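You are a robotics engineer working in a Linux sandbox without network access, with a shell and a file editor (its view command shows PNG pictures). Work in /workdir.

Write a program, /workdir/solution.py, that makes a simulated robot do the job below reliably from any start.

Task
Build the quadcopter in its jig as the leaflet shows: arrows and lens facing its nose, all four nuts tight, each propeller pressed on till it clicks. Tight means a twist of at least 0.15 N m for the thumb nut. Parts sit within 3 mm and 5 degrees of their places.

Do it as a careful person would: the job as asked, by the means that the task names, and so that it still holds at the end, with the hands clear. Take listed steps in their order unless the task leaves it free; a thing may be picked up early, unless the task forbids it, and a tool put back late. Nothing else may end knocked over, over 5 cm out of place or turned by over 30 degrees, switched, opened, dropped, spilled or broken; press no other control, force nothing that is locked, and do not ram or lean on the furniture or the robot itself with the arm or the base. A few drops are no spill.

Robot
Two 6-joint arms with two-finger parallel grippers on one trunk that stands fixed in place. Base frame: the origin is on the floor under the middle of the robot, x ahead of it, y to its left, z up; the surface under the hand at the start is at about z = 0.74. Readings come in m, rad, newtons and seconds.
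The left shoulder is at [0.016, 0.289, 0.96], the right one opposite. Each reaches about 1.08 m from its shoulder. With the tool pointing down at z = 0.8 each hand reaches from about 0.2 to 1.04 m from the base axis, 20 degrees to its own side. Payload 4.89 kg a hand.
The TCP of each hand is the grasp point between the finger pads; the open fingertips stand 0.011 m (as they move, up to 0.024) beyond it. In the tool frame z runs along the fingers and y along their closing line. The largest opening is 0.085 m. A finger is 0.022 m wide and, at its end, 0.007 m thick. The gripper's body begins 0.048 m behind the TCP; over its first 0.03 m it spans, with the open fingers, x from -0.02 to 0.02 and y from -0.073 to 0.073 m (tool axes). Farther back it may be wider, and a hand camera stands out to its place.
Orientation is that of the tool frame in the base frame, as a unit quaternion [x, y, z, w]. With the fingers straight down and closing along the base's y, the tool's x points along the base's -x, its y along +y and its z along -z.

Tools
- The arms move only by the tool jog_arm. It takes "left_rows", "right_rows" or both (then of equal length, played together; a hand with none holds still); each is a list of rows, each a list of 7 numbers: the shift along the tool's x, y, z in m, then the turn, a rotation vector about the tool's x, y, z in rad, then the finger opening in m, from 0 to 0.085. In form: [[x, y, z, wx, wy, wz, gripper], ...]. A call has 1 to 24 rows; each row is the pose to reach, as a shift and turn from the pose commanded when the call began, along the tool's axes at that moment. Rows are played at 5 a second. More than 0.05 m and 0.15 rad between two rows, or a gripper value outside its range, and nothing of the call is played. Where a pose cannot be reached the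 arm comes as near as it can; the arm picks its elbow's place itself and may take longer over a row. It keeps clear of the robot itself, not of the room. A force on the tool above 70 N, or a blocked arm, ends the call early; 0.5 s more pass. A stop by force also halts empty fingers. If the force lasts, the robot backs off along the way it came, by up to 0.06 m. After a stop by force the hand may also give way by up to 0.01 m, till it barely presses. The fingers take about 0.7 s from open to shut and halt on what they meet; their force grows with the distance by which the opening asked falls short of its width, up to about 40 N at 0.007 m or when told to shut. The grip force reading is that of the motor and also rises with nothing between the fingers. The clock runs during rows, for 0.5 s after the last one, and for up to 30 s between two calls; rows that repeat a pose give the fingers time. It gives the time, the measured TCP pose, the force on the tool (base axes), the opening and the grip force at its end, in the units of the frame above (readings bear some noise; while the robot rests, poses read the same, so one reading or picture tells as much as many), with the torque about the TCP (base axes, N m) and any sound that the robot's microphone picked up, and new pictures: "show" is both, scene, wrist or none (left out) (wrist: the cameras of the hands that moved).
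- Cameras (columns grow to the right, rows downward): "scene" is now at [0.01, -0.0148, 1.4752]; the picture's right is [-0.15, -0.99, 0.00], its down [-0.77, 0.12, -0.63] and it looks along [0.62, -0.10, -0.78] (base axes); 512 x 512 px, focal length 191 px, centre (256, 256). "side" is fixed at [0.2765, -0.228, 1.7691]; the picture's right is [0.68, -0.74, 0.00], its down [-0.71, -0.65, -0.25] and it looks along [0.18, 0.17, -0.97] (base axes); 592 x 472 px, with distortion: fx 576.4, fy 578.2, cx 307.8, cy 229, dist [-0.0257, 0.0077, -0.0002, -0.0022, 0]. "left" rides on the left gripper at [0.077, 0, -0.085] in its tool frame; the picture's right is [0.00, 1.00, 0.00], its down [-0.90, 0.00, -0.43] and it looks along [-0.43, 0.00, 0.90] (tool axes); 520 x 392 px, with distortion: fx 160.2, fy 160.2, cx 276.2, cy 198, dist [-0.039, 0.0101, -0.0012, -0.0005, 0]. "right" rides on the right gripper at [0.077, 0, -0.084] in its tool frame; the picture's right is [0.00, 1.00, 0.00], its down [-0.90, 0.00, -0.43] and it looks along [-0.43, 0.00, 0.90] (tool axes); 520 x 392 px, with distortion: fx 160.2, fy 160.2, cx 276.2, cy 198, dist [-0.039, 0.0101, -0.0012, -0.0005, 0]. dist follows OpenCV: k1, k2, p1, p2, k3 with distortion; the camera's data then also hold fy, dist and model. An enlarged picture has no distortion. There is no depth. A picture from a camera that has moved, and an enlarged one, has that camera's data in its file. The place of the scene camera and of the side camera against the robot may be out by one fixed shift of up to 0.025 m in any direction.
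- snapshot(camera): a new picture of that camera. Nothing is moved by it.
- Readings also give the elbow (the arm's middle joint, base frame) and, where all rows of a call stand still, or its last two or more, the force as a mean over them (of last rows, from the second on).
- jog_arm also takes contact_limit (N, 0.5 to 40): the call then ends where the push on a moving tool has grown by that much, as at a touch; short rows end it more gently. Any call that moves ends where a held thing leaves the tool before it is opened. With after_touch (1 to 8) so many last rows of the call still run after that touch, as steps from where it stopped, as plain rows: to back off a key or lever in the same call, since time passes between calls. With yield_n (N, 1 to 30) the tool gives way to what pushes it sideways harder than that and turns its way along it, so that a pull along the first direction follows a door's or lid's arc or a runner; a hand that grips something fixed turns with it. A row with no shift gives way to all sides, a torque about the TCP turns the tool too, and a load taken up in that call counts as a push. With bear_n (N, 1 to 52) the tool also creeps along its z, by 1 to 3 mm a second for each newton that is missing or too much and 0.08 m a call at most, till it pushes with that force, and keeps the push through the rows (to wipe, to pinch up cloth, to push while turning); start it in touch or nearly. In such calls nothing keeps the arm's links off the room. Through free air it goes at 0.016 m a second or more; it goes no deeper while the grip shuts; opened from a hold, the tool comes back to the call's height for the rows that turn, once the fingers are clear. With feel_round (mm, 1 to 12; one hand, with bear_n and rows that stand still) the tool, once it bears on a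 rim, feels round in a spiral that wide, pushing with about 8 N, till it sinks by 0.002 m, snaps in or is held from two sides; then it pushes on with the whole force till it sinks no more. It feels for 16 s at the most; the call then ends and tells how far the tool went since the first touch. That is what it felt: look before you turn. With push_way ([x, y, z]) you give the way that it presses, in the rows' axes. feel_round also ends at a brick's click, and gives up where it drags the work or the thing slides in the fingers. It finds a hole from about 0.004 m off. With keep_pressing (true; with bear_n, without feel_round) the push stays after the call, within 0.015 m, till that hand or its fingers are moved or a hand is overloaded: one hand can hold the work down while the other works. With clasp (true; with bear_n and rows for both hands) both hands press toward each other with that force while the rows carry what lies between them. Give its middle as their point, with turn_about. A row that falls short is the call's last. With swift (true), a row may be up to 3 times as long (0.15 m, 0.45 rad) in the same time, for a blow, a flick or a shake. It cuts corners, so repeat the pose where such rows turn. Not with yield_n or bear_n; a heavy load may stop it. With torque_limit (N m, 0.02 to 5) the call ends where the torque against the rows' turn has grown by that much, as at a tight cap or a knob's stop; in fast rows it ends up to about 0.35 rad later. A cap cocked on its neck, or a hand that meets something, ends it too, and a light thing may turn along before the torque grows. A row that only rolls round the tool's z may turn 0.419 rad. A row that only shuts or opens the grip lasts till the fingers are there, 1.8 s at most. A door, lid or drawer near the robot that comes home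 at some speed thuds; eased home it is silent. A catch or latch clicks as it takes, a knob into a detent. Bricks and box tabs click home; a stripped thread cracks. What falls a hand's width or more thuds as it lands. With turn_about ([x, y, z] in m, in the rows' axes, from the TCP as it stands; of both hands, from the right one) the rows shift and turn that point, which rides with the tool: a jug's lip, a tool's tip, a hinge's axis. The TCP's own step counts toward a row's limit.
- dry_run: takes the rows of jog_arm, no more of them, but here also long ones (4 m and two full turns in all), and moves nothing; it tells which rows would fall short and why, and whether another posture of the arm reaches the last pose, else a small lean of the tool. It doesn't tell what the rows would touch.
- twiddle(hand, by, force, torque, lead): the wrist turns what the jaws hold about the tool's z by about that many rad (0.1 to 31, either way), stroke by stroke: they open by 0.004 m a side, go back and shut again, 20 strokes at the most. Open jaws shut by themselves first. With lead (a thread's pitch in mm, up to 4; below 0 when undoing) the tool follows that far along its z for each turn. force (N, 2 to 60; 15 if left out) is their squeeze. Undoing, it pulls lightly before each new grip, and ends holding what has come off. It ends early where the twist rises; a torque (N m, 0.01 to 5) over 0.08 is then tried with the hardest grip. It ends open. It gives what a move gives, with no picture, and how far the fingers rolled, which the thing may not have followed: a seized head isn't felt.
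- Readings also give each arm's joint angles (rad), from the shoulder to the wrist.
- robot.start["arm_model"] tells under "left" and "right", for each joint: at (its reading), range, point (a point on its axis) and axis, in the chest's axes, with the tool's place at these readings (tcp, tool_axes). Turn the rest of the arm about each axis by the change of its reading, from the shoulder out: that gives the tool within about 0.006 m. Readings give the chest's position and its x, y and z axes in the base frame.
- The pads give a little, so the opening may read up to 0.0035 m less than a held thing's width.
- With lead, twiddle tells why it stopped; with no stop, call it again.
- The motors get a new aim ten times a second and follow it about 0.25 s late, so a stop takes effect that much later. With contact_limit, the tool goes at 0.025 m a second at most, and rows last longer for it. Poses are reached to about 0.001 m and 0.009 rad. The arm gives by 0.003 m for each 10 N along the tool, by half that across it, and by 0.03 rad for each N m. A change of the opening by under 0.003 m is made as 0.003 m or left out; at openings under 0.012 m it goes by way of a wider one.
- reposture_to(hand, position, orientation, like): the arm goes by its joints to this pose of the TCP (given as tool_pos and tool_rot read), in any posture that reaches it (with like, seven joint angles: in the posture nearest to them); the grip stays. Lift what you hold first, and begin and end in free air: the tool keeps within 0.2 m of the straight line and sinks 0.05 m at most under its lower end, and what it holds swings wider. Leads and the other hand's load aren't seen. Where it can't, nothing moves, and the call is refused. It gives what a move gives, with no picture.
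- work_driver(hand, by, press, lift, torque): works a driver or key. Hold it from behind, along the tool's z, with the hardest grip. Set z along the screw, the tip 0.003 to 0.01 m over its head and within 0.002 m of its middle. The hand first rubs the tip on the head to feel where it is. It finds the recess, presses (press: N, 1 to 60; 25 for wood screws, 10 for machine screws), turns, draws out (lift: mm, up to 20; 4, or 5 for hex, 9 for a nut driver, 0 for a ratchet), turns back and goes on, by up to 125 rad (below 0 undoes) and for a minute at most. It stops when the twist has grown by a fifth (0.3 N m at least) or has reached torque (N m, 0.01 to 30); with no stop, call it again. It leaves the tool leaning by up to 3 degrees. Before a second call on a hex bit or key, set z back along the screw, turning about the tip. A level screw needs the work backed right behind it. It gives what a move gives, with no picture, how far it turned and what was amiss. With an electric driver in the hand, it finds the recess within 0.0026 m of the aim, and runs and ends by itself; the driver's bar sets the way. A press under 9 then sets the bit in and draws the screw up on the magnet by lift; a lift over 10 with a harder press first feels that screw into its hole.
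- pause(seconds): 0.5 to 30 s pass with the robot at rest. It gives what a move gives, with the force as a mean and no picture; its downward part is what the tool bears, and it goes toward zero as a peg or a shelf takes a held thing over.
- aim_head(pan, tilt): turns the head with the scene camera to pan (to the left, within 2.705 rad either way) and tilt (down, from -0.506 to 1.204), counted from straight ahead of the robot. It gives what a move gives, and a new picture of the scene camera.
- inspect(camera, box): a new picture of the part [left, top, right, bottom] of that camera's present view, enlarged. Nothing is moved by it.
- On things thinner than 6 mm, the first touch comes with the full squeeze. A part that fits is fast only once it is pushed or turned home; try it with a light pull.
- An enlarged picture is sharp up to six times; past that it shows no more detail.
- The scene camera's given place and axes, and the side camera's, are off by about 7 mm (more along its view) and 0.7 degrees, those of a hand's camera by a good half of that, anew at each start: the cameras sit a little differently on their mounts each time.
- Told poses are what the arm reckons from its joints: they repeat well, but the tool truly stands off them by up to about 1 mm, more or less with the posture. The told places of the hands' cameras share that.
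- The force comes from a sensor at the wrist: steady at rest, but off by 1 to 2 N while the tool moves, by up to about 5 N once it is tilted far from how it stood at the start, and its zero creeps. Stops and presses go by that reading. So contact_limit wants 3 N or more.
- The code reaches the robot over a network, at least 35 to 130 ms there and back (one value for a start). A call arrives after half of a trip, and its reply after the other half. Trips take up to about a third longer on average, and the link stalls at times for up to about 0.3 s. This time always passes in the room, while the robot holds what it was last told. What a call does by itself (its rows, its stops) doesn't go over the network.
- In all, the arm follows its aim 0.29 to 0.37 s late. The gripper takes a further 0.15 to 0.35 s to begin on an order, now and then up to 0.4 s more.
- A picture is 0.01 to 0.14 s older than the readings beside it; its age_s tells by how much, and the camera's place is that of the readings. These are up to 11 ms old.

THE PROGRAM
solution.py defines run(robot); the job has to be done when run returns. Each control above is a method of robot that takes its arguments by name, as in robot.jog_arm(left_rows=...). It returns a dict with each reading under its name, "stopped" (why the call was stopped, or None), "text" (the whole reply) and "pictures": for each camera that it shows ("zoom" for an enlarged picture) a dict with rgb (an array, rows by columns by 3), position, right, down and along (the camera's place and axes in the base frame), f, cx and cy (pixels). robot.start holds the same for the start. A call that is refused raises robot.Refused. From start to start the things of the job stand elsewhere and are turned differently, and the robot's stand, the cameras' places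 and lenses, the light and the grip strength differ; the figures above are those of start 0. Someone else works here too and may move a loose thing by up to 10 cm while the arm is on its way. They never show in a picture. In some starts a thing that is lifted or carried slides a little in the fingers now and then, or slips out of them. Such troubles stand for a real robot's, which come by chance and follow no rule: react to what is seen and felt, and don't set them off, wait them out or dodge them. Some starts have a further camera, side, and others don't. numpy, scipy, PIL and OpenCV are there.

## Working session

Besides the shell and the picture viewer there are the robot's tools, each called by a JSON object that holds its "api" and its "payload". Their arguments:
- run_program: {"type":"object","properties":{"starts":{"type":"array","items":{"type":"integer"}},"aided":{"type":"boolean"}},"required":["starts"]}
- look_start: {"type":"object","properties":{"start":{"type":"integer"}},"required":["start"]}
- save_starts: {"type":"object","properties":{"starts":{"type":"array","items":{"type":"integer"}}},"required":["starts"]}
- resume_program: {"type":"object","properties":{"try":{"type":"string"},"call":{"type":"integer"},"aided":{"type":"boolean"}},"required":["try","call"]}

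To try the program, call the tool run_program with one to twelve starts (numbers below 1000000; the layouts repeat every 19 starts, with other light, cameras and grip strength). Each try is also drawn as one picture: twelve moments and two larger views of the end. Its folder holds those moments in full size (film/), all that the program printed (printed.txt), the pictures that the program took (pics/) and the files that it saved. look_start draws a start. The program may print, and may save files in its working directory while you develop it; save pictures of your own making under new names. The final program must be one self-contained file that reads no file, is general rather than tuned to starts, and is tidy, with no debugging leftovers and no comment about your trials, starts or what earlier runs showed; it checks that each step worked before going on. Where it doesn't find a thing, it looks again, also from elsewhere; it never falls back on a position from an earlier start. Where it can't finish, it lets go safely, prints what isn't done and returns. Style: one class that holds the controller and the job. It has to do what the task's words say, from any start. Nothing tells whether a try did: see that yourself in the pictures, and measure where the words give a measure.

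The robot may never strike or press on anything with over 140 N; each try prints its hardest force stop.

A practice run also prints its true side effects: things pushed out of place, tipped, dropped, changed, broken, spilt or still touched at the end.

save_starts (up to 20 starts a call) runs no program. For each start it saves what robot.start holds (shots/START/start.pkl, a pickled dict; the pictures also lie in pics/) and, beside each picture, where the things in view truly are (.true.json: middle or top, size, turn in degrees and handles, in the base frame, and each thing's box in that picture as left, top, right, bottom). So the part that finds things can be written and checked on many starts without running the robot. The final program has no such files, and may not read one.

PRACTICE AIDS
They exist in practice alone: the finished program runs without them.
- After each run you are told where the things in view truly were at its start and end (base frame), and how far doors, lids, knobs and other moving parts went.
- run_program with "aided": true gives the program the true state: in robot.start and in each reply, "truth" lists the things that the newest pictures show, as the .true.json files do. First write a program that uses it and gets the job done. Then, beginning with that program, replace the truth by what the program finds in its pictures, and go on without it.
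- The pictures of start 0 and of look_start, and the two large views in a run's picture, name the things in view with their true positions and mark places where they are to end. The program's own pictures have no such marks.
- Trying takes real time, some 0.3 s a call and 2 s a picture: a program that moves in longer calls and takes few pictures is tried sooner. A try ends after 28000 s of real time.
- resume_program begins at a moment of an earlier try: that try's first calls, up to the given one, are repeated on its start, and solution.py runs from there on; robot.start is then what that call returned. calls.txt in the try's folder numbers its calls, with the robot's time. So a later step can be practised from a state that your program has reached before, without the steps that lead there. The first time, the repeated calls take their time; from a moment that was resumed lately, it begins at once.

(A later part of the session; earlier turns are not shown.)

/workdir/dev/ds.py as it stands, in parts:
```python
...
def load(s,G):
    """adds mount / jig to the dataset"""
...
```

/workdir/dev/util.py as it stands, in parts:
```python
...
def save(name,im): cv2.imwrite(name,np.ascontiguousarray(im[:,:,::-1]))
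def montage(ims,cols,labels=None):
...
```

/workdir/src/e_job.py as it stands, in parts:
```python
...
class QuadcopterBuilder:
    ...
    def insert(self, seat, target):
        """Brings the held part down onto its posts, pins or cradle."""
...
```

```bash
cd /workdir; grep -v "joints allow" runs/010_start22/log.txt | cut -c1-190 | grep -v identify | head -130; ls runs/010_start22 | tr '\n' ' ' | cut -c1-3000
```

```text
  34.8 c19   calibrated right mount [ 2.4  6.3 -5.3] frame [510.5 -69.8 768. ] [-0.  -0.  -0.2]
  80.9 c59   calibrated left mount [-4.2  4.2 -3.1] frame [509. -70. 768.] [-0.   0.1 -0.3]
  91.6 c74   parts: arm:5 con:1 con:1 cam:2 sle:4 pla:2 nut:4 pro:2 pro:2
  91.6 c74   == front left arm
  91.6 c74     chose right thumb nut [-71.2 -111.3 -13.5] tilt 0.0 yaw -45.9 c0.87 s0.68 l0.12
  98.5 c77     reloc 1 thumb nut [-72.7 -111.3 -13.6] tilt 0.0 yaw -133.1 c0.74 s0.87 l0.22
  98.5 c79     plan cost 5.5 MAT w19 open 28 tilt 0 head -0.76 tip [-0. -0.  5.] -> [-15.4 -138.1 -13.5] tilt 0.0 yaw -112.3 tilt 0 head -0.39
 103.0 c81     reloc 2 thumb nut [-72.5 -111.4 -13.2] tilt 0.0 yaw -127.2 c0.82 s0.73 l0.17
 103.0 c82     plan cost 5.4 MAT w19 open 28 tilt 0 head -0.65 tip [-0. -0.  5.] -> [-15.4 -138.1 -13.5] tilt 0.0 yaw -112.3 tilt 0 head -0.39
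 108.8 c84     reloc 3 thumb nut [-72.6 -111.4 -13.4] tilt 0.1 yaw 132.8 c0.86 s0.74 l0.19
 108.8 c85     plan cost 5.4 MAT w19 open 28 tilt 0 head -0.57 tip [-0. -0.  5.] -> [-15.4 -138.1 -13.5] tilt 0.0 yaw 135.2 tilt 0 head -0.52
 115.8 c88     settle miss [ 0.1 -0.1  0. ]
 121.7 c92   !! SETBACK in take : the thumb nut was not gripped squarely
 121.7 c92   RECOVER; last located thumb nut [-72.6 -111.4 -13.4] tilt 0.1 yaw 132.8 c0.86 s0.74 l0.19
 126.3 c96   == front left arm
 126.3 c96     chose right camera [90.7 130.9 -12.2] tilt 0.0 yaw -62.4 c1.21 s0.39 l0.23
 130.2 c98     reloc 1 camera [91.6 133.4 14.8] tilt 180.0 yaw -63.6 c1.58 s0.58 l0.12
 130.2 c100    plan cost 30.6 MAT w24 open 33 tilt 35 head -1.11 tip [ 5.7  0.  17.6] -> [47.5 129.2 4.4] tilt 90.0 yaw 142.0 tilt 55 head -0.39
 135.9 c102    reloc 2 camera [91.7 133.7 -14.0] tilt 0.1 yaw -63.3 c1.46 s0.50 l0.20
 135.9 c103    plan cost 5.4 MAT w24 open 33 tilt 0 head 2.03 tip [0. 0. 3.] -> [37.1 138.3 -13.7] tilt 0.0 yaw -112.3 tilt 0 head 1.18
 138.9 c105    reloc 3 camera [91.6 133.6 -14.1] tilt 0.1 yaw -63.6 c1.44 s0.53 l0.27
 138.9 c106    plan cost 5.3 MAT w24 open 33 tilt 0 head 2.03 tip [0. 0. 3.] -> [37.1 138.3 -13.7] tilt 0.0 yaw -112.3 tilt 0 head 1.18
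 145.2 c109    settle miss [ 0.3 -0.4  0.2]
 150.1 c112    taken F[-0.4  0.4 -1. ] w23.9 g28
 153.2 c114    inhand d [-0.6 -0.7  0. ] [-0.  -1.5  0.8] frame d [0. 0. 0.] sup 0.00
 160.6 c118    set down camera [37.1 138.7 -13.9] tilt 0.1 yaw -112.4 c1.21 s0.39 l0.27
 160.6 c118  == front left arm
 160.6 c118    chose right motor arm [228.3 5.4 16.2] tilt 27.3 yaw -58.7 c0.84 s0.39 l0.00
 164.1 c120  !! SETBACK in relocate : the motor arm is no longer where it was
 167.8 c121  END real 167 s
calls.txt film film.png log.txt map0074.png pics printed.txt s0022_id.jpg s0023_id.jpg s0024_id.jpg s0025_id.jpg s0026_id.jpg s0027_id.jpg s0028_id.jpg s0029_id.jpg s0030_id.jpg s0031_id.jpg s0032_id.jpg s0035_id.jpg s0036_id.jpg s0037_id.jpg s0038_id.jpg s0041_id.jpg s0062_id.jpg s0063_id.jpg s0064_id.jpg s0067_id.jpg s0068_id.jpg s0069_id.jpg s0072_id.jpg s0077_loc_thumb_nut.jpg s0081_loc_thumb_nut.jpg s0084_fail.jpg s0084_loc_thumb_nut.jpg s0096_id.jpg s0098_loc_camera.jpg s0102_loc_camera.jpg s0105_loc_camera.jpg s0114_held_camera.jpg solution.py views.pkl 
```

```bash
cd /workdir; grep identify runs/010_start22/log.txt | cut -c1-150; sed -n 86,95p runs/010_start22/calls.txt | cut -c1-400; ls runs/010_start22/pics | head -80 | tr '\n' ' '
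```

```text
  36.7 c22     identify [  71.2 -200.4   -5.5] speed controller [71.5 -200.2 -12.8] tilt 0.0 yaw -1.8 c0.90 s0.45 l0.13
  36.7 c23     identify [-138.3 -107.1   -5.5] thumb nut [-137.6 -106.7 -13.1] tilt 0.0 yaw 121.7 c0.76 s0.79 l0.13
  36.7 c24     identify [ -72.6 -111.6   -5.5] thumb nut [-72.7 -111.5 -13.4] tilt 0.0 yaw -45.9 c0.87 s0.68 l0.12
  36.7 c25     identify [ -68.5 -152.    -5.5] thumb nut [-68.7 -151.5 -13.3] tilt 0.0 yaw -97.3 c0.93 s0.66 l0.16
  36.7 c26     identify [-23.2 -82.5  -5.5] thumb nut [-22.9 -82.5 2.0] tilt 180.0 yaw 79.1 c0.93 s0.49 l0.21
  36.7 c27     identify [ 95.7 136.7  -5.5] camera [90.7 130.9 -12.2] tilt 0.0 yaw -62.4 c1.21 s0.39 l0.23
  36.7 c28     identify [ 95.6 -38.6  -5.5] sleeve [90.1 -39.5 -13.7] tilt 0.0 yaw 17.5 c0.91 s0.50 l0.19
  36.7 c29     identify [ -77.9 -251.8   -5.5] green propeller [-77.7 -256.3 -4.9] tilt 0.0 yaw 90.3 c0.98 s0.43 l0.41
  36.7 c30     identify [ -37.3 -254.8   -5.5] green propeller [-37.8 -256.3 -4.8] tilt 0.0 yaw -89.7 c0.98 s0.44 l0.43
  36.7 c31     identify [-118.7 -247.5   -5.5] orange propeller [-117.7 -255.8 -4.1] tilt 0.0 yaw -90.2 c0.95 s0.48 l0.51
  36.7 c32     identify [   3.  -262.9   -5.5] orange propeller [2.1 -255.7 -4.8] tilt 0.0 yaw 89.7 c0.95 s0.52 l0.56
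  43.6 c35     identify [  94.  -275.6   -5.5] top plate [95.3 -279.4 -5.0] tilt 0.0 yaw -90.0 c1.05 s0.63 l1.83
  43.6 c36     identify [ 180.5 -277.4   -5.5] flight controller [187.2 -285.5 -27.3] tilt 0.0 yaw -28.7 c0.77 s0.46 l0.13
  43.6 c37     identify [ 298.2 -114.3   -5.5] camera [295.4 -112.1 -13.6] tilt 90.0 yaw -173.1 c0.76 s0.22 l0.13
  43.6 c38     identify [ 162.6 -103.1   -5.5] sleeve [164.5 -102.6 -27.8] tilt 0.0 yaw 3.4 c0.83 s0.36 l1.34
  47.3 c41     identify [284.5 -60.4  -5.5] motor arm [228.3 5.4 16.2] tilt 27.3 yaw -58.7 c0.84 s0.39 l0.00
  82.8 c62     identify [-106.8  252.1   -5.5] motor arm [-108.9 298.5 -4.1] tilt 0.1 yaw -90.0 c0.82 s0.49 l0.36
  82.8 c63     identify [-53.1 254.1  -5.5] motor arm [-57.0 298.8 -4.9] tilt 0.1 yaw -90.0 c0.77 s0.44 l0.54
  82.8 c64     identify [  0.4 253.7  -5.5] motor arm [-6.9 294.7 0.1] tilt 17.3 yaw -88.6 c0.66 s0.25 l0.05
  86.1 c67     identify [ 47.5 244.   -5.5] motor arm [47.6 296.6 -1.2] tilt 0.0 yaw -89.7 c0.72 s0.31 l0.18
  86.1 c68     identify [ 295.3 -141.    -5.5] top plate [314.8 -137.7 -0.7] tilt 158.4 yaw 6.3 c0.65 s0.49 l0.13
  86.1 c69     identify [168.1 261.1  -5.5] sleeve [159.2 272.5 -21.0] tilt 89.9 yaw 82.4 c0.95 s0.38 l1.48
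  89.3 c72     identify [ 52.9 356.2  -5.5] sleeve [51.2 357.5 -27.5] tilt 0.0 yaw 119.9 c0.69 s0.40 l1.24
 126.3 c96     identify [  -8.2 -142.4   -5.5] thumb nut [-7.7 -142.6 2.1] tilt 180.0 yaw 10.2 c0.92 s0.52 l0.27
86 112.3 s jog_arm
87 114.8 s jog_arm
88 115.8 s jog_arm
89 117.1 s jog_arm
90 118.5 s jog_arm
91 120.0 s jog_arm
92 121.7 s jog_arm
93 124.4 s jog_arm
94 126.3 s jog_arm
95 126.4 s inspect
000_left.json 000_left.png 000_right.json 000_right.png 000_scene.json 000_scene.png 000_side.json 000_side.png 003_scene.json 003_scene.png 006_zoom.json 006_zoom.png 009_zoom.json 009_zoom.png 013_zoom.json 013_zoom.png 015_zoom.json 015_zoom.png 025_zoom.json 025_zoom.png 026_zoom.json 026_zoom.png 027_zoom.json 027_zoom.png 029_zoom.json 029_zoom.png 030_zoom.json 030_zoom.png 031_zoom.json 031_zoom.png 032_zoom.json 032_zoom.png 033_zoom.json 033_zoom.png 034_zoom.json 034_zoom.png 035_zoom.json 035_zoom.png 036_zoom.json 036_zoom.png 037_zoom.json 037_zoom.png 040_zoom.json 040_zoom.png 041_zoom.json 041_zoom.png 042_zoom.json 042_zoom.png 043_zoom.json 043_zoom.png 044_zoom.json 044_zoom.png 046_zoom.json 046_zoom.png 047_zoom.json 047_zoom.png 050_zoom.json 050_zoom.png 054_zoom.json 054_zoom.png 056_zoom.json 056_zoom.png 060_zoom.json 060_zoom.png 062_zoom.json 062_zoom.png 072_zoom.json 072_zoom.png 073_zoom.json 073_zoom.png 074_zoom.json 074_zoom.png 075_zoom.json 075_zoom.png 078_zoom.json 078_zoom.png 079_zoom.json 079_zoom.png 080_zoom.json 080_zoom.png 
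```

View /workdir/runs/010_start22/s0084_loc_thumb_nut.jpg

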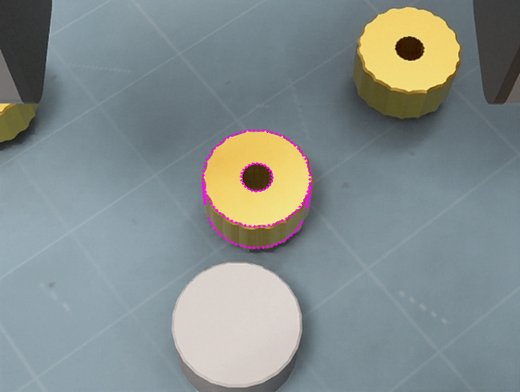

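View /workdir/runs/010_start22/map0074.png

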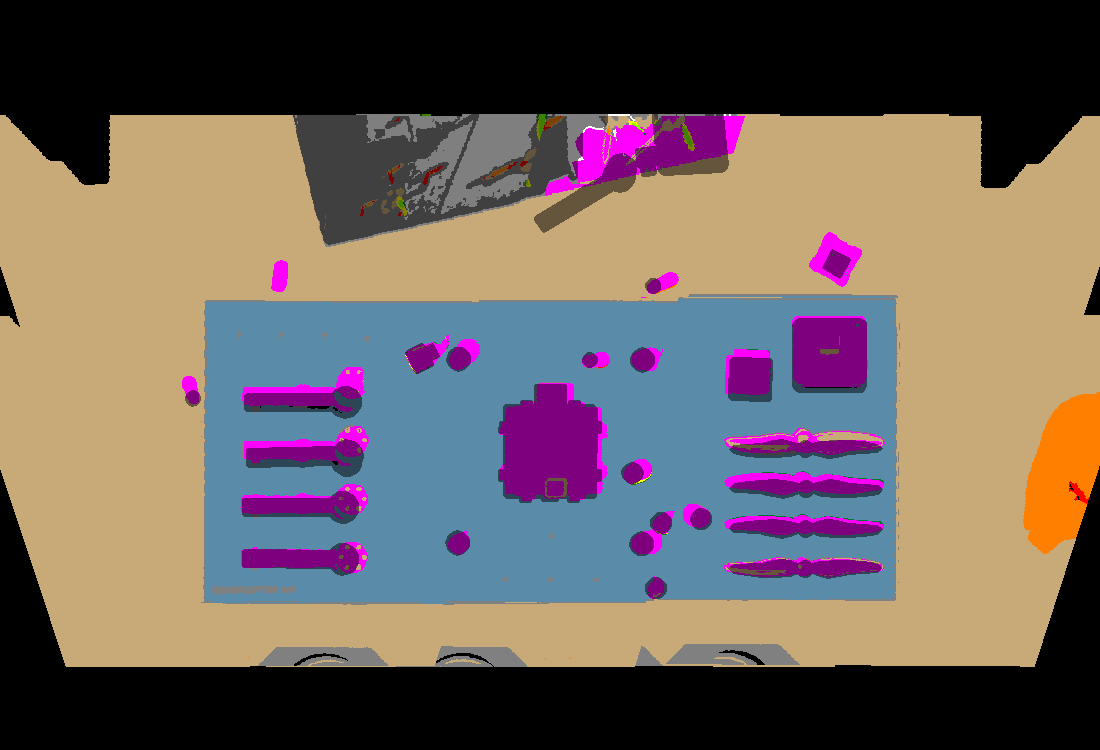

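```bash
cd /workdir; grep -v "joints allow" runs/010_start0/log.txt | grep -E "==|inhand|examine|lowered|settle|#|reloc|taken" | cut -c1-170 | sed -n 1,100p; cat dev/t_loc.py dev/ds.py; sed -n 1,20p dev/util.py
```

```text
  94.6 c73   == front left arm
 101.0 c76     reloc 1 speed controller [-102.7 -142.1 -12.9] tilt 0.1 yaw 16.7 c0.93 s0.73 l0.14
 105.3 c80     reloc 2 speed controller [-102.3 -142.1 -13.7] tilt 0.1 yaw 16.8 c0.92 s0.67 l0.14
 109.6 c83     reloc 3 speed controller [-102.3 -142.2 -13.7] tilt 0.1 yaw 16.7 c0.92 s0.67 l0.15
 118.0 c88     settle miss [ 0.1  0.2 -0.3]
 123.4 c91     taken F[ 0.1 -0.5 -0.6] w22.1 g39
 125.5 c93     inhand d [ 0.6  0.5 -0. ] [ 0.  -0.5  0. ] frame d [0. 0. 0.] sup 0.00
 133.0 c97   == front left arm
 136.5 c99     reloc 1 flight controller [124.1 -69.7 -12.6] tilt 0.1 yaw 128.3 c0.86 s0.71 l0.15
 140.9 c103    reloc 2 flight controller [124.3 -69.9 -13.6] tilt 0.1 yaw 128.3 c0.86 s0.57 l0.13
 144.7 c106    reloc 3 flight controller [124.3 -70.0 -13.6] tilt 0.1 yaw 128.3 c0.85 s0.59 l0.13
 152.7 c110    settle miss [-0.3  0.3  0. ]
 157.8 c113    taken F[-0.9 -0.4 -1.3] w19.8 g40
 160.2 c115    inhand d [ 0.2  0.7 -0. ] [-0.   0.6  0.4] frame d [0. 0. 0.] sup 0.00
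 167.8 c119  == front left arm
 174.5 c122    reloc 1 motor arm [48.0 299.5 -3.2] tilt 0.1 yaw -90.0 c0.97 s0.57 l1.69
 176.9 c126    reloc 2 motor arm [48.1 299.6 -5.6] tilt 0.1 yaw -90.0 c0.91 s0.58 l0.67
 183.8 c131    settle miss [-0.   0.2  0.4]
 188.5 c134    taken F[ 0.1 -0.8 -0.8] w16.0 g26
 193.8 c136    inhand d [-1.   0.1 -0. ] [-0.  -0.3  0.1] frame d [-0. -0.  0.] sup 0.49
 195.3 c137    settle miss [ 0.5  0.5 -0.1]
 199.8 c138    lowered to -0.3 (rest 0.0) F[-1.1  0.2  5.2] w16.0 g25
 203.5 c141    examine motor arm [26.8 26.1 0.0] tilt 0.0 yaw 45.4 c0.89 s0.54 l1.00 d [-0.2 -0.9  0. ]
 203.5 c141  == speed controller
 210.8 c144    reloc 1 speed controller [-23.5 -122.2 -13.2] tilt 0.1 yaw 22.6 c0.92 s0.73 l0.15
 213.6 c148    reloc 2 speed controller [-23.3 -122.1 -13.2] tilt 0.2 yaw 22.6 c0.91 s0.70 l0.16
 219.8 c152    settle miss [0.1 0.5 0.4]
 224.9 c155    taken F[-0.4 -0.6 -0.8] w22.1 g39
 227.2 c157    inhand d [0.2 0.1 0. ] [-0.  -0.8  0.5] frame d [-0.1 -0.6 -0. ] sup 0.50
 230.5 c160    settle miss [ 0.5  0.3 -0.1]
 235.2 c161    lowered to -0.4 (rest 0.0) F[-0.2  0.8  0.4] w22.1 g39
 238.2 c164    examine speed controller [-1.0 -0.2 -0.0] tilt 0.0 yaw 0.4 c0.89 s0.68 l1.00 d [-1.  -0.2 -0. ]
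 238.2 c164  == camera
 243.9 c166    reloc 1 camera [182.7 -270.4 1.0] tilt 179.9 yaw 141.9 c1.48 s0.53 l0.11
 252.7 c171    reloc 2 camera [182.7 -270.6 -27.2] tilt 0.1 yaw 142.1 c1.33 s0.47 l0.14
 260.9 c175    reloc 3 camera [182.8 -270.6 -27.4] tilt 0.1 yaw 142.1 c1.28 s0.49 l0.17
 268.7 c180    settle miss [ 0.1 -0.3 -0. ]
 273.9 c183    taken F[ 0.4 -0.7 -0.4] w24.0 g39
 279.4 c185    inhand d [-0.3  0.1  1.4] [-0.  -1.7 -0.2] frame d [-0.2  0.1  0. ] sup 0.55
 282.6 c188    settle miss [ 0.1 -0.1 -0.1]
 287.0 c189    lowered to 3.9 (rest 0.0) F[-0.8 -0.1  1.5] w24.0 g39
 295.2 c190    lowered to -4.4 (rest 0.0) F[ 0.  -0.2  1.9] w24.0 g39
 298.4 c193    examine camera [55.2 -0.5 -0.0] tilt 0.0 yaw -0.1 c1.08 s0.60 l1.00 d [ 0.2 -0.5 -0. ]
 298.4 c193  == front left propeller
 302.6 c195    reloc 1 green propeller [-37.1 -256.1 -3.9] tilt 0.1 yaw -89.7 c0.96 s0.32 l0.34
 305.2 c199    reloc 2 green propeller [-37.3 -256.7 -24.0] tilt 0.1 yaw -90.6 c0.89 s0.17 l0.22
 310.1 c201    reloc 1 orange propeller [3.0 -256.0 -3.2] tilt 0.1 yaw -90.3 c0.80 s0.38 l0.27
 313.6 c204    reloc 2 orange propeller [3.1 -256.0 -3.2] tilt 0.1 yaw -90.3 c0.82 s0.38 l0.37
 319.0 c207  == front left propeller
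 323.0 c209    reloc 1 green propeller [-76.7 -255.9 -4.1] tilt 0.1 yaw -89.7 c0.96 s0.33 l0.35
 325.8 c214    reloc 2 green propeller [-77.1 -256.3 -22.9] tilt 0.1 yaw -90.2 c0.91 s0.17 l0.25
 330.8 c216    reloc 1 green propeller [-37.0 -255.8 -4.3] tilt 0.1 yaw 90.3 c0.96 s0.31 l0.35
 334.3 c219    reloc 2 green propeller [-36.9 -256.1 -4.7] tilt 0.1 yaw 90.2 c0.97 s0.35 l0.36
 339.9 c222  == front left propeller
 343.9 c224    reloc 1 green propeller [-37.0 -256.0 -4.6] tilt 0.1 yaw 90.3 c0.96 s0.32 l0.35
 346.5 c228    reloc 2 green propeller [-37.1 -256.4 -23.6] tilt 0.1 yaw -90.7 c0.89 s0.18 l0.23
 351.7 c230    reloc 1 green propeller [-77.9 -256.4 -21.4] tilt 0.1 yaw -90.0 c0.88 s0.20 l0.09
 356.0 c234    reloc 2 green propeller [-77.0 -256.4 -4.1] tilt 0.1 yaw 90.2 c0.96 s0.37 l0.34
from lib import *
K={'motor arm':ARM,'spacer sleeve':SLEEVE,'speed controller':ESC,'flight controller':CONTROLLER,'flight camera':CAMERA,'top plate':PLATE,'thumb nut':NUT,'push-on propeller':ORANGE_PROPELLER}
from multiprocessing import Pool
def det(p):
    best=max(e[0] for e in p.found)
    oth=[e[0] for e in p.found if (angle_between(e[3].R[:,2],p.pose.R[:,2])>.6 and not(p.kind is SLEEVE and angle_between(e[3].R[:,2],p.pose.R[:,2])>2.5)) or (p.kind.symmetry==1 and np.linalg.norm(p.pose.step_to(e[3])[3:])>.6)]
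    return p.colour,p.support,[best,max(oth+[0])]
def one(s):
    cv2.setNumThreads(1)
    D=dsload(s);L=D['log'];out=[];rng=np.random.default_rng(s)
    for a,b in zip(L,L[1:]):
        if not a['tag'].startswith('A '): continue
        t=a['truth'];k=K[t['name']];A,B=D['view'](a),D['view'](b);c=np.array(t['centre'])
        J=D['J'];on=abs(c[0]-J[0]+.01)<.15 and abs(c[1]-J[1])<.34
        t0=time.time();pa=locate(k,[A],c+np.r_[rng.normal(0,.002,2),0],.754 if on else .74);t1=time.time()
        p=locate(k,[A,B],pa.middle);t2=time.time()
        tilt=lambda q:np.degrees(angle_between(q.pose.R[:,2],Z))
        dy=np.degrees(wrap((p.pose.yaw-np.radians(t['yaw']+(0 if k in(ARM,ORANGE_PROPELLER) else 90)))*k.symmetry))/max(1,k.symmetry) if t['tilt']<45 else 0
        tt=min(t['tilt'],180-t['tilt']) if k is SLEEVE else t['tilt']
        out.append(dict(s=s,k=k.name,tt=tt,ta=tilt(pa),tb=tilt(p),d=(p.middle-c)*1e3,dy=dy,qa=det(pa),q=det(p),t=(t1-t0,t2-t1),im=np.hstack([small(overlay(v,[(k.model,p.pose)]),.45) for v in(A,B)])))
    return out
R=sum(Pool(2).map(one,ds.STARTS),[])
bad=[]
for k in K.values():
    r=[x for x in R if x['k']==k.name];d=np.array([x['d'] for x in r])
    print(k.name,len(r),'d',np.median(d,0),d.std(0),'colour',np.percentile([x['q'][0] for x in r],[0,50]),'sup',np.percentile([x['q'][1] for x in r],[0,50]),'A',np.percentile([x['qa'][0] for x in r],[0,50]),np.percentile([x['qa'][1] for x in r],[0,50]),'t',np.mean([x['t'] for x in r],0))
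    for x in r:
        if abs(x['tt']-x['tb'])>3 or abs(x['dy'])>3 or np.abs(x['d']-np.median(d,0)).max()>2.5 or (len(x['q'][2])>1 and x['q'][2][0]-x['q'][2][1]<.07):
            print('    ',x['s'],'tilt',x['tt'],'%.0f %.0f'%(x['ta'],x['tb']),x['d'],'dy %.1f'%x['dy'],np.array(x['q'][:2]),np.array(x['q'][2]));bad.append(x)
save('/workdir/view/m.png',montage([x['im'] for x in bad[:24]],4,[f"{x['s']} {x['k']}" for x in bad[:24]]))
import pickle,numpy as np
STARTS=(20,22,23,25,26,27,30,31,32,34,36,37)
_C=pickle.load(open('/workdir/dev/cal9.pkl','rb'))
def load(s,G):
    """adds mount / jig to the dataset"""
    Pose=G['Pose'];D=pickle.load(open(f'/workdir/runs/009_start{s}/data.pkl','rb'));D['mount']={};D['jig']={}
    for h in('left','right'):
        mp,mR,jp,jR=_C[s,h];e=[e for e in D['log'] if e['tag']=='jig' and e['hand']==h][0]
        R=np.stack([e['pic'][k] for k in('right','down','along')],1)
        D['mount'][h]=Pose(mp+R.T@np.array([0,0,.7675-jp[2]]),mR);D['jig'][h]=Pose([jp[0],jp[1],.7675],jR)
    return D
import numpy as np, cv2, json, pickle, glob, os
def load_pic(base):
    d=json.load(open(base+'.json'))
    d={k:(np.array(v) if isinstance(v,list) else v) for k,v in d.items()}
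    d['rgb']=cv2.imread(base+'.png')[:,:,::-1].copy()
    return d
def project(p,P):
    P=np.asarray(P,float)-p['position']
    x=P@p['right'];y=P@p['down'];z=P@p['along']
    x=x/z;y=y/z
    if 'dist' in p:
        k1,k2,p1,p2,k3=p['dist'];r2=x*x+y*y
        a=1+k1*r2+k2*r2**2+k3*r2**3
        x,y=x*a+2*p1*x*y+p2*(r2+2*x*x),y*a+p1*(r2+2*y*y)+2*p2*x*y
    return np.stack([p['f']*x+p['cx'],p.get('fy',p['f'])*y+p['cy']],-1)
def rect(p,x0,x1,y0,y1,z,res):
    xs=np.arange(x1,x0,-res);ys=np.arange(y1,y0,-res)
    X,Y=np.meshgrid(xs,ys,indexing='ij')
    uv=project(p,np.stack([X,Y,np.full_like(X,z)],-1)).astype(np.float32)
    return cv2.remap(p['rgb'],uv[...,0]-.5,uv[...,1]-.5,cv2.INTER_CUBIC)
```

View /workdir/runs/010_start22/s0096_id.jpg

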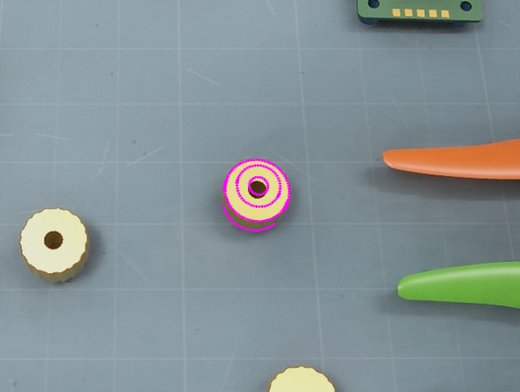

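```bash
cd /workdir; sed -E 's/[a-z]+ joints allow a turn about the tool.s z of[^|]*\|?//g' runs/010_start0/log.txt | grep -E " c(13[0-9]|16[01]|18[0-9]|19[0-3]) " | cut -c1-420; python - <<'P'
import json,glob,numpy as np
mn=[];
for s in range(19):
    T=json.load(open(glob.glob(f'/workdir/shots/{s}/pics/*scene.true.json')[0]))
    T=T if isinstance(T,list) else T.get('things',T)
    if s==0: print(T[0], set(t['name'] for t in T))
P
```

```text
 182.9 c130     # jog_arm {} 
 183.8 c131     # jog_arm {} 
 183.8 c131    settle miss [-0.   0.2  0.4]
 185.1 c132     # jog_arm {'contact_limit': 5} 
 186.8 c133     # jog_arm {} 
 188.5 c134     # jog_arm {'contact_limit': 15} 
 188.5 c134    taken F[ 0.1 -0.8 -0.8] w16.0 g26
 193.8 c135     # jog_arm {} 
 193.8 c136    inhand d [-1.   0.1 -0. ] [-0.  -0.3  0.1] frame d [-0. -0.  0.] sup 0.49
 195.3 c137     # jog_arm {} 
 195.3 c137    settle miss [ 0.5  0.5 -0.1]
 199.8 c138     # jog_arm {'contact_limit': 7} 
 199.8 c138    lowered to -0.3 (rest 0.0) F[-1.1  0.2  5.2] w16.0 g25
 201.7 c139     # jog_arm {} 
 230.5 c160     # jog_arm {} 
 230.5 c160    settle miss [ 0.5  0.3 -0.1]
 235.2 c161     # jog_arm {'contact_limit': 7} stopped in row 19 (right hand): touch tip z 9.3 F[-0.2  0.8  0.4] w22.1 g39
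 235.2 c161    lowered to -0.4 (rest 0.0) F[-0.2  0.8  0.4] w22.1 g39
 268.7 c180     # jog_arm {} 
 268.7 c180    settle miss [ 0.1 -0.3 -0. ]
 270.0 c181     # jog_arm {'contact_limit': 5} 
 272.1 c182     # jog_arm {} 
 273.9 c183     # jog_arm {'contact_limit': 15} 
 273.9 c183    taken F[ 0.4 -0.7 -0.4] w24.0 g39
 279.4 c184     # jog_arm {} 
 279.4 c185    inhand d [-0.3  0.1  1.4] [-0.  -1.7 -0.2] frame d [-0.2  0.1  0. ] sup 0.55
 280.8 c186     # jog_arm {} 
 281.7 c187     # jog_arm {} 
 282.6 c188     # jog_arm {} 
 282.6 c188    settle miss [ 0.1 -0.1 -0.1]
 287.0 c189     # jog_arm {'contact_limit': 7} stopped in row 19 (right hand): touch tip z 17.1 F[-0.8 -0.1  1.5] w24.0 g39
 287.0 c189    lowered to 3.9 (rest 0.0) F[-0.8 -0.1  1.5] w24.0 g39
 295.2 c190     # jog_arm {'bear_n': 9, 'feel_round': 3} the right tool went since the first touch: [0.0013, -0.0028, -0.008]|stopped in row 2 (right hand): it sank and bears again, or is held from two sides; the commanded pose is now the measured one tip z 8.8 F[ 0.  -0.2  1.9] w24.0 g39
 295.2 c190    lowered to -4.4 (rest 0.0) F[ 0.  -0.2  1.9] w24.0 g39
 296.7 c191     # jog_arm {} 
 298.4 c192     # jog_arm {} 
 298.4 c193    examine camera [55.2 -0.5 -0.0] tilt 0.0 yaw -0.1 c1.08 s0.60 l1.00 d [ 0.2 -0.5 -0. ]
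 298.4 c193  == front left propeller
 298.4 c193    chose right green propeller [-38.0 -255.7 -4.4] tilt 0.1 yaw -89.8 c0.98 s0.42 l0.41
{'name': 'motor arm', 'centre': [0.402, 0.131, 0.778], 'size': [0.115, 0.03, 0.033], 'yaw': -90.0, 'tilt': 0, 'foot_top_z': [0.762, 0.795], 'box': [192, 294, 221, 305]} {'top plate', 'speed controller', 'flight controller', 'push-on propeller', 'flight camera', 'thumb nut', 'spacer sleeve', 'motor arm'}
```

```bash
cd /workdir; cat runs/010_start0/printed.txt | tail -20 | cut -c1-300; ls runs/010_start0 | grep -v jpg; python - <<'P'
import pickle,numpy as np
np.set_printoptions(precision=2,suppress=True)
V=pickle.load(open('/workdir/runs/010_start0/views.pkl','rb'))
for v in V:
    if v['n'] in (175,185,193,157,164,136,141): print(v['n'],(v['tool'][0]-v['frame'][0])*1e3,v['tool'][1][:,0],v['width'])
P
```

```text
Setback: the orange propeller cannot be moved aside
Setback: the green propeller cannot be moved aside
Setback: the green propeller cannot be moved aside
Stopped the green propeller cannot be moved aside
calls.txt
film
film.png
log.txt
map0073.png
pics
printed.txt
solution.py
views.pkl
136 [50.36 50.33 73.9 ] [-0.71 -0.71 -0.  ] 0.016
141 [50.06 49.93 67.1 ] [-0.7  -0.71  0.  ] 0.0253
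157 [-0.31 -0.61 82.8 ] [-1.  0. -0.] 0.0221
164 [-0.51 -0.81 77.6 ] [-1.   -0.    0.01] 0.0307
175 [ 181.09 -271.71   53.4 ] [ 0.79 -0.62  0.  ] 0.0602
185 [55.69 -0.11 85.2 ] [-1.    0.01 -0.  ] 0.024
193 [59.79 -2.11 77.  ] [-1.    0.02  0.02] 0.0326
```

```bash
cd /workdir; python - <<'P'
import sys;sys.path.insert(0,'dev')
from util import *
import glob
fs=sorted(glob.glob('runs/010_start0/s0175*')+glob.glob('runs/010_start0/s0185*')+glob.glob('runs/010_start0/s0193*')+glob.glob('runs/010_start0/s0157*'))
print(fs)
save('view/m.png',montage([cv2.imread(f)[:,:,::-1] for f in fs],2,[f[-25:] for f in fs]))
P
```

```text
['runs/010_start0/s0157_held_speed_controller.jpg', 'runs/010_start0/s0175_loc_camera.jpg', 'runs/010_start0/s0185_held_camera.jpg', 'runs/010_start0/s0193_seat_camera.jpg']
```

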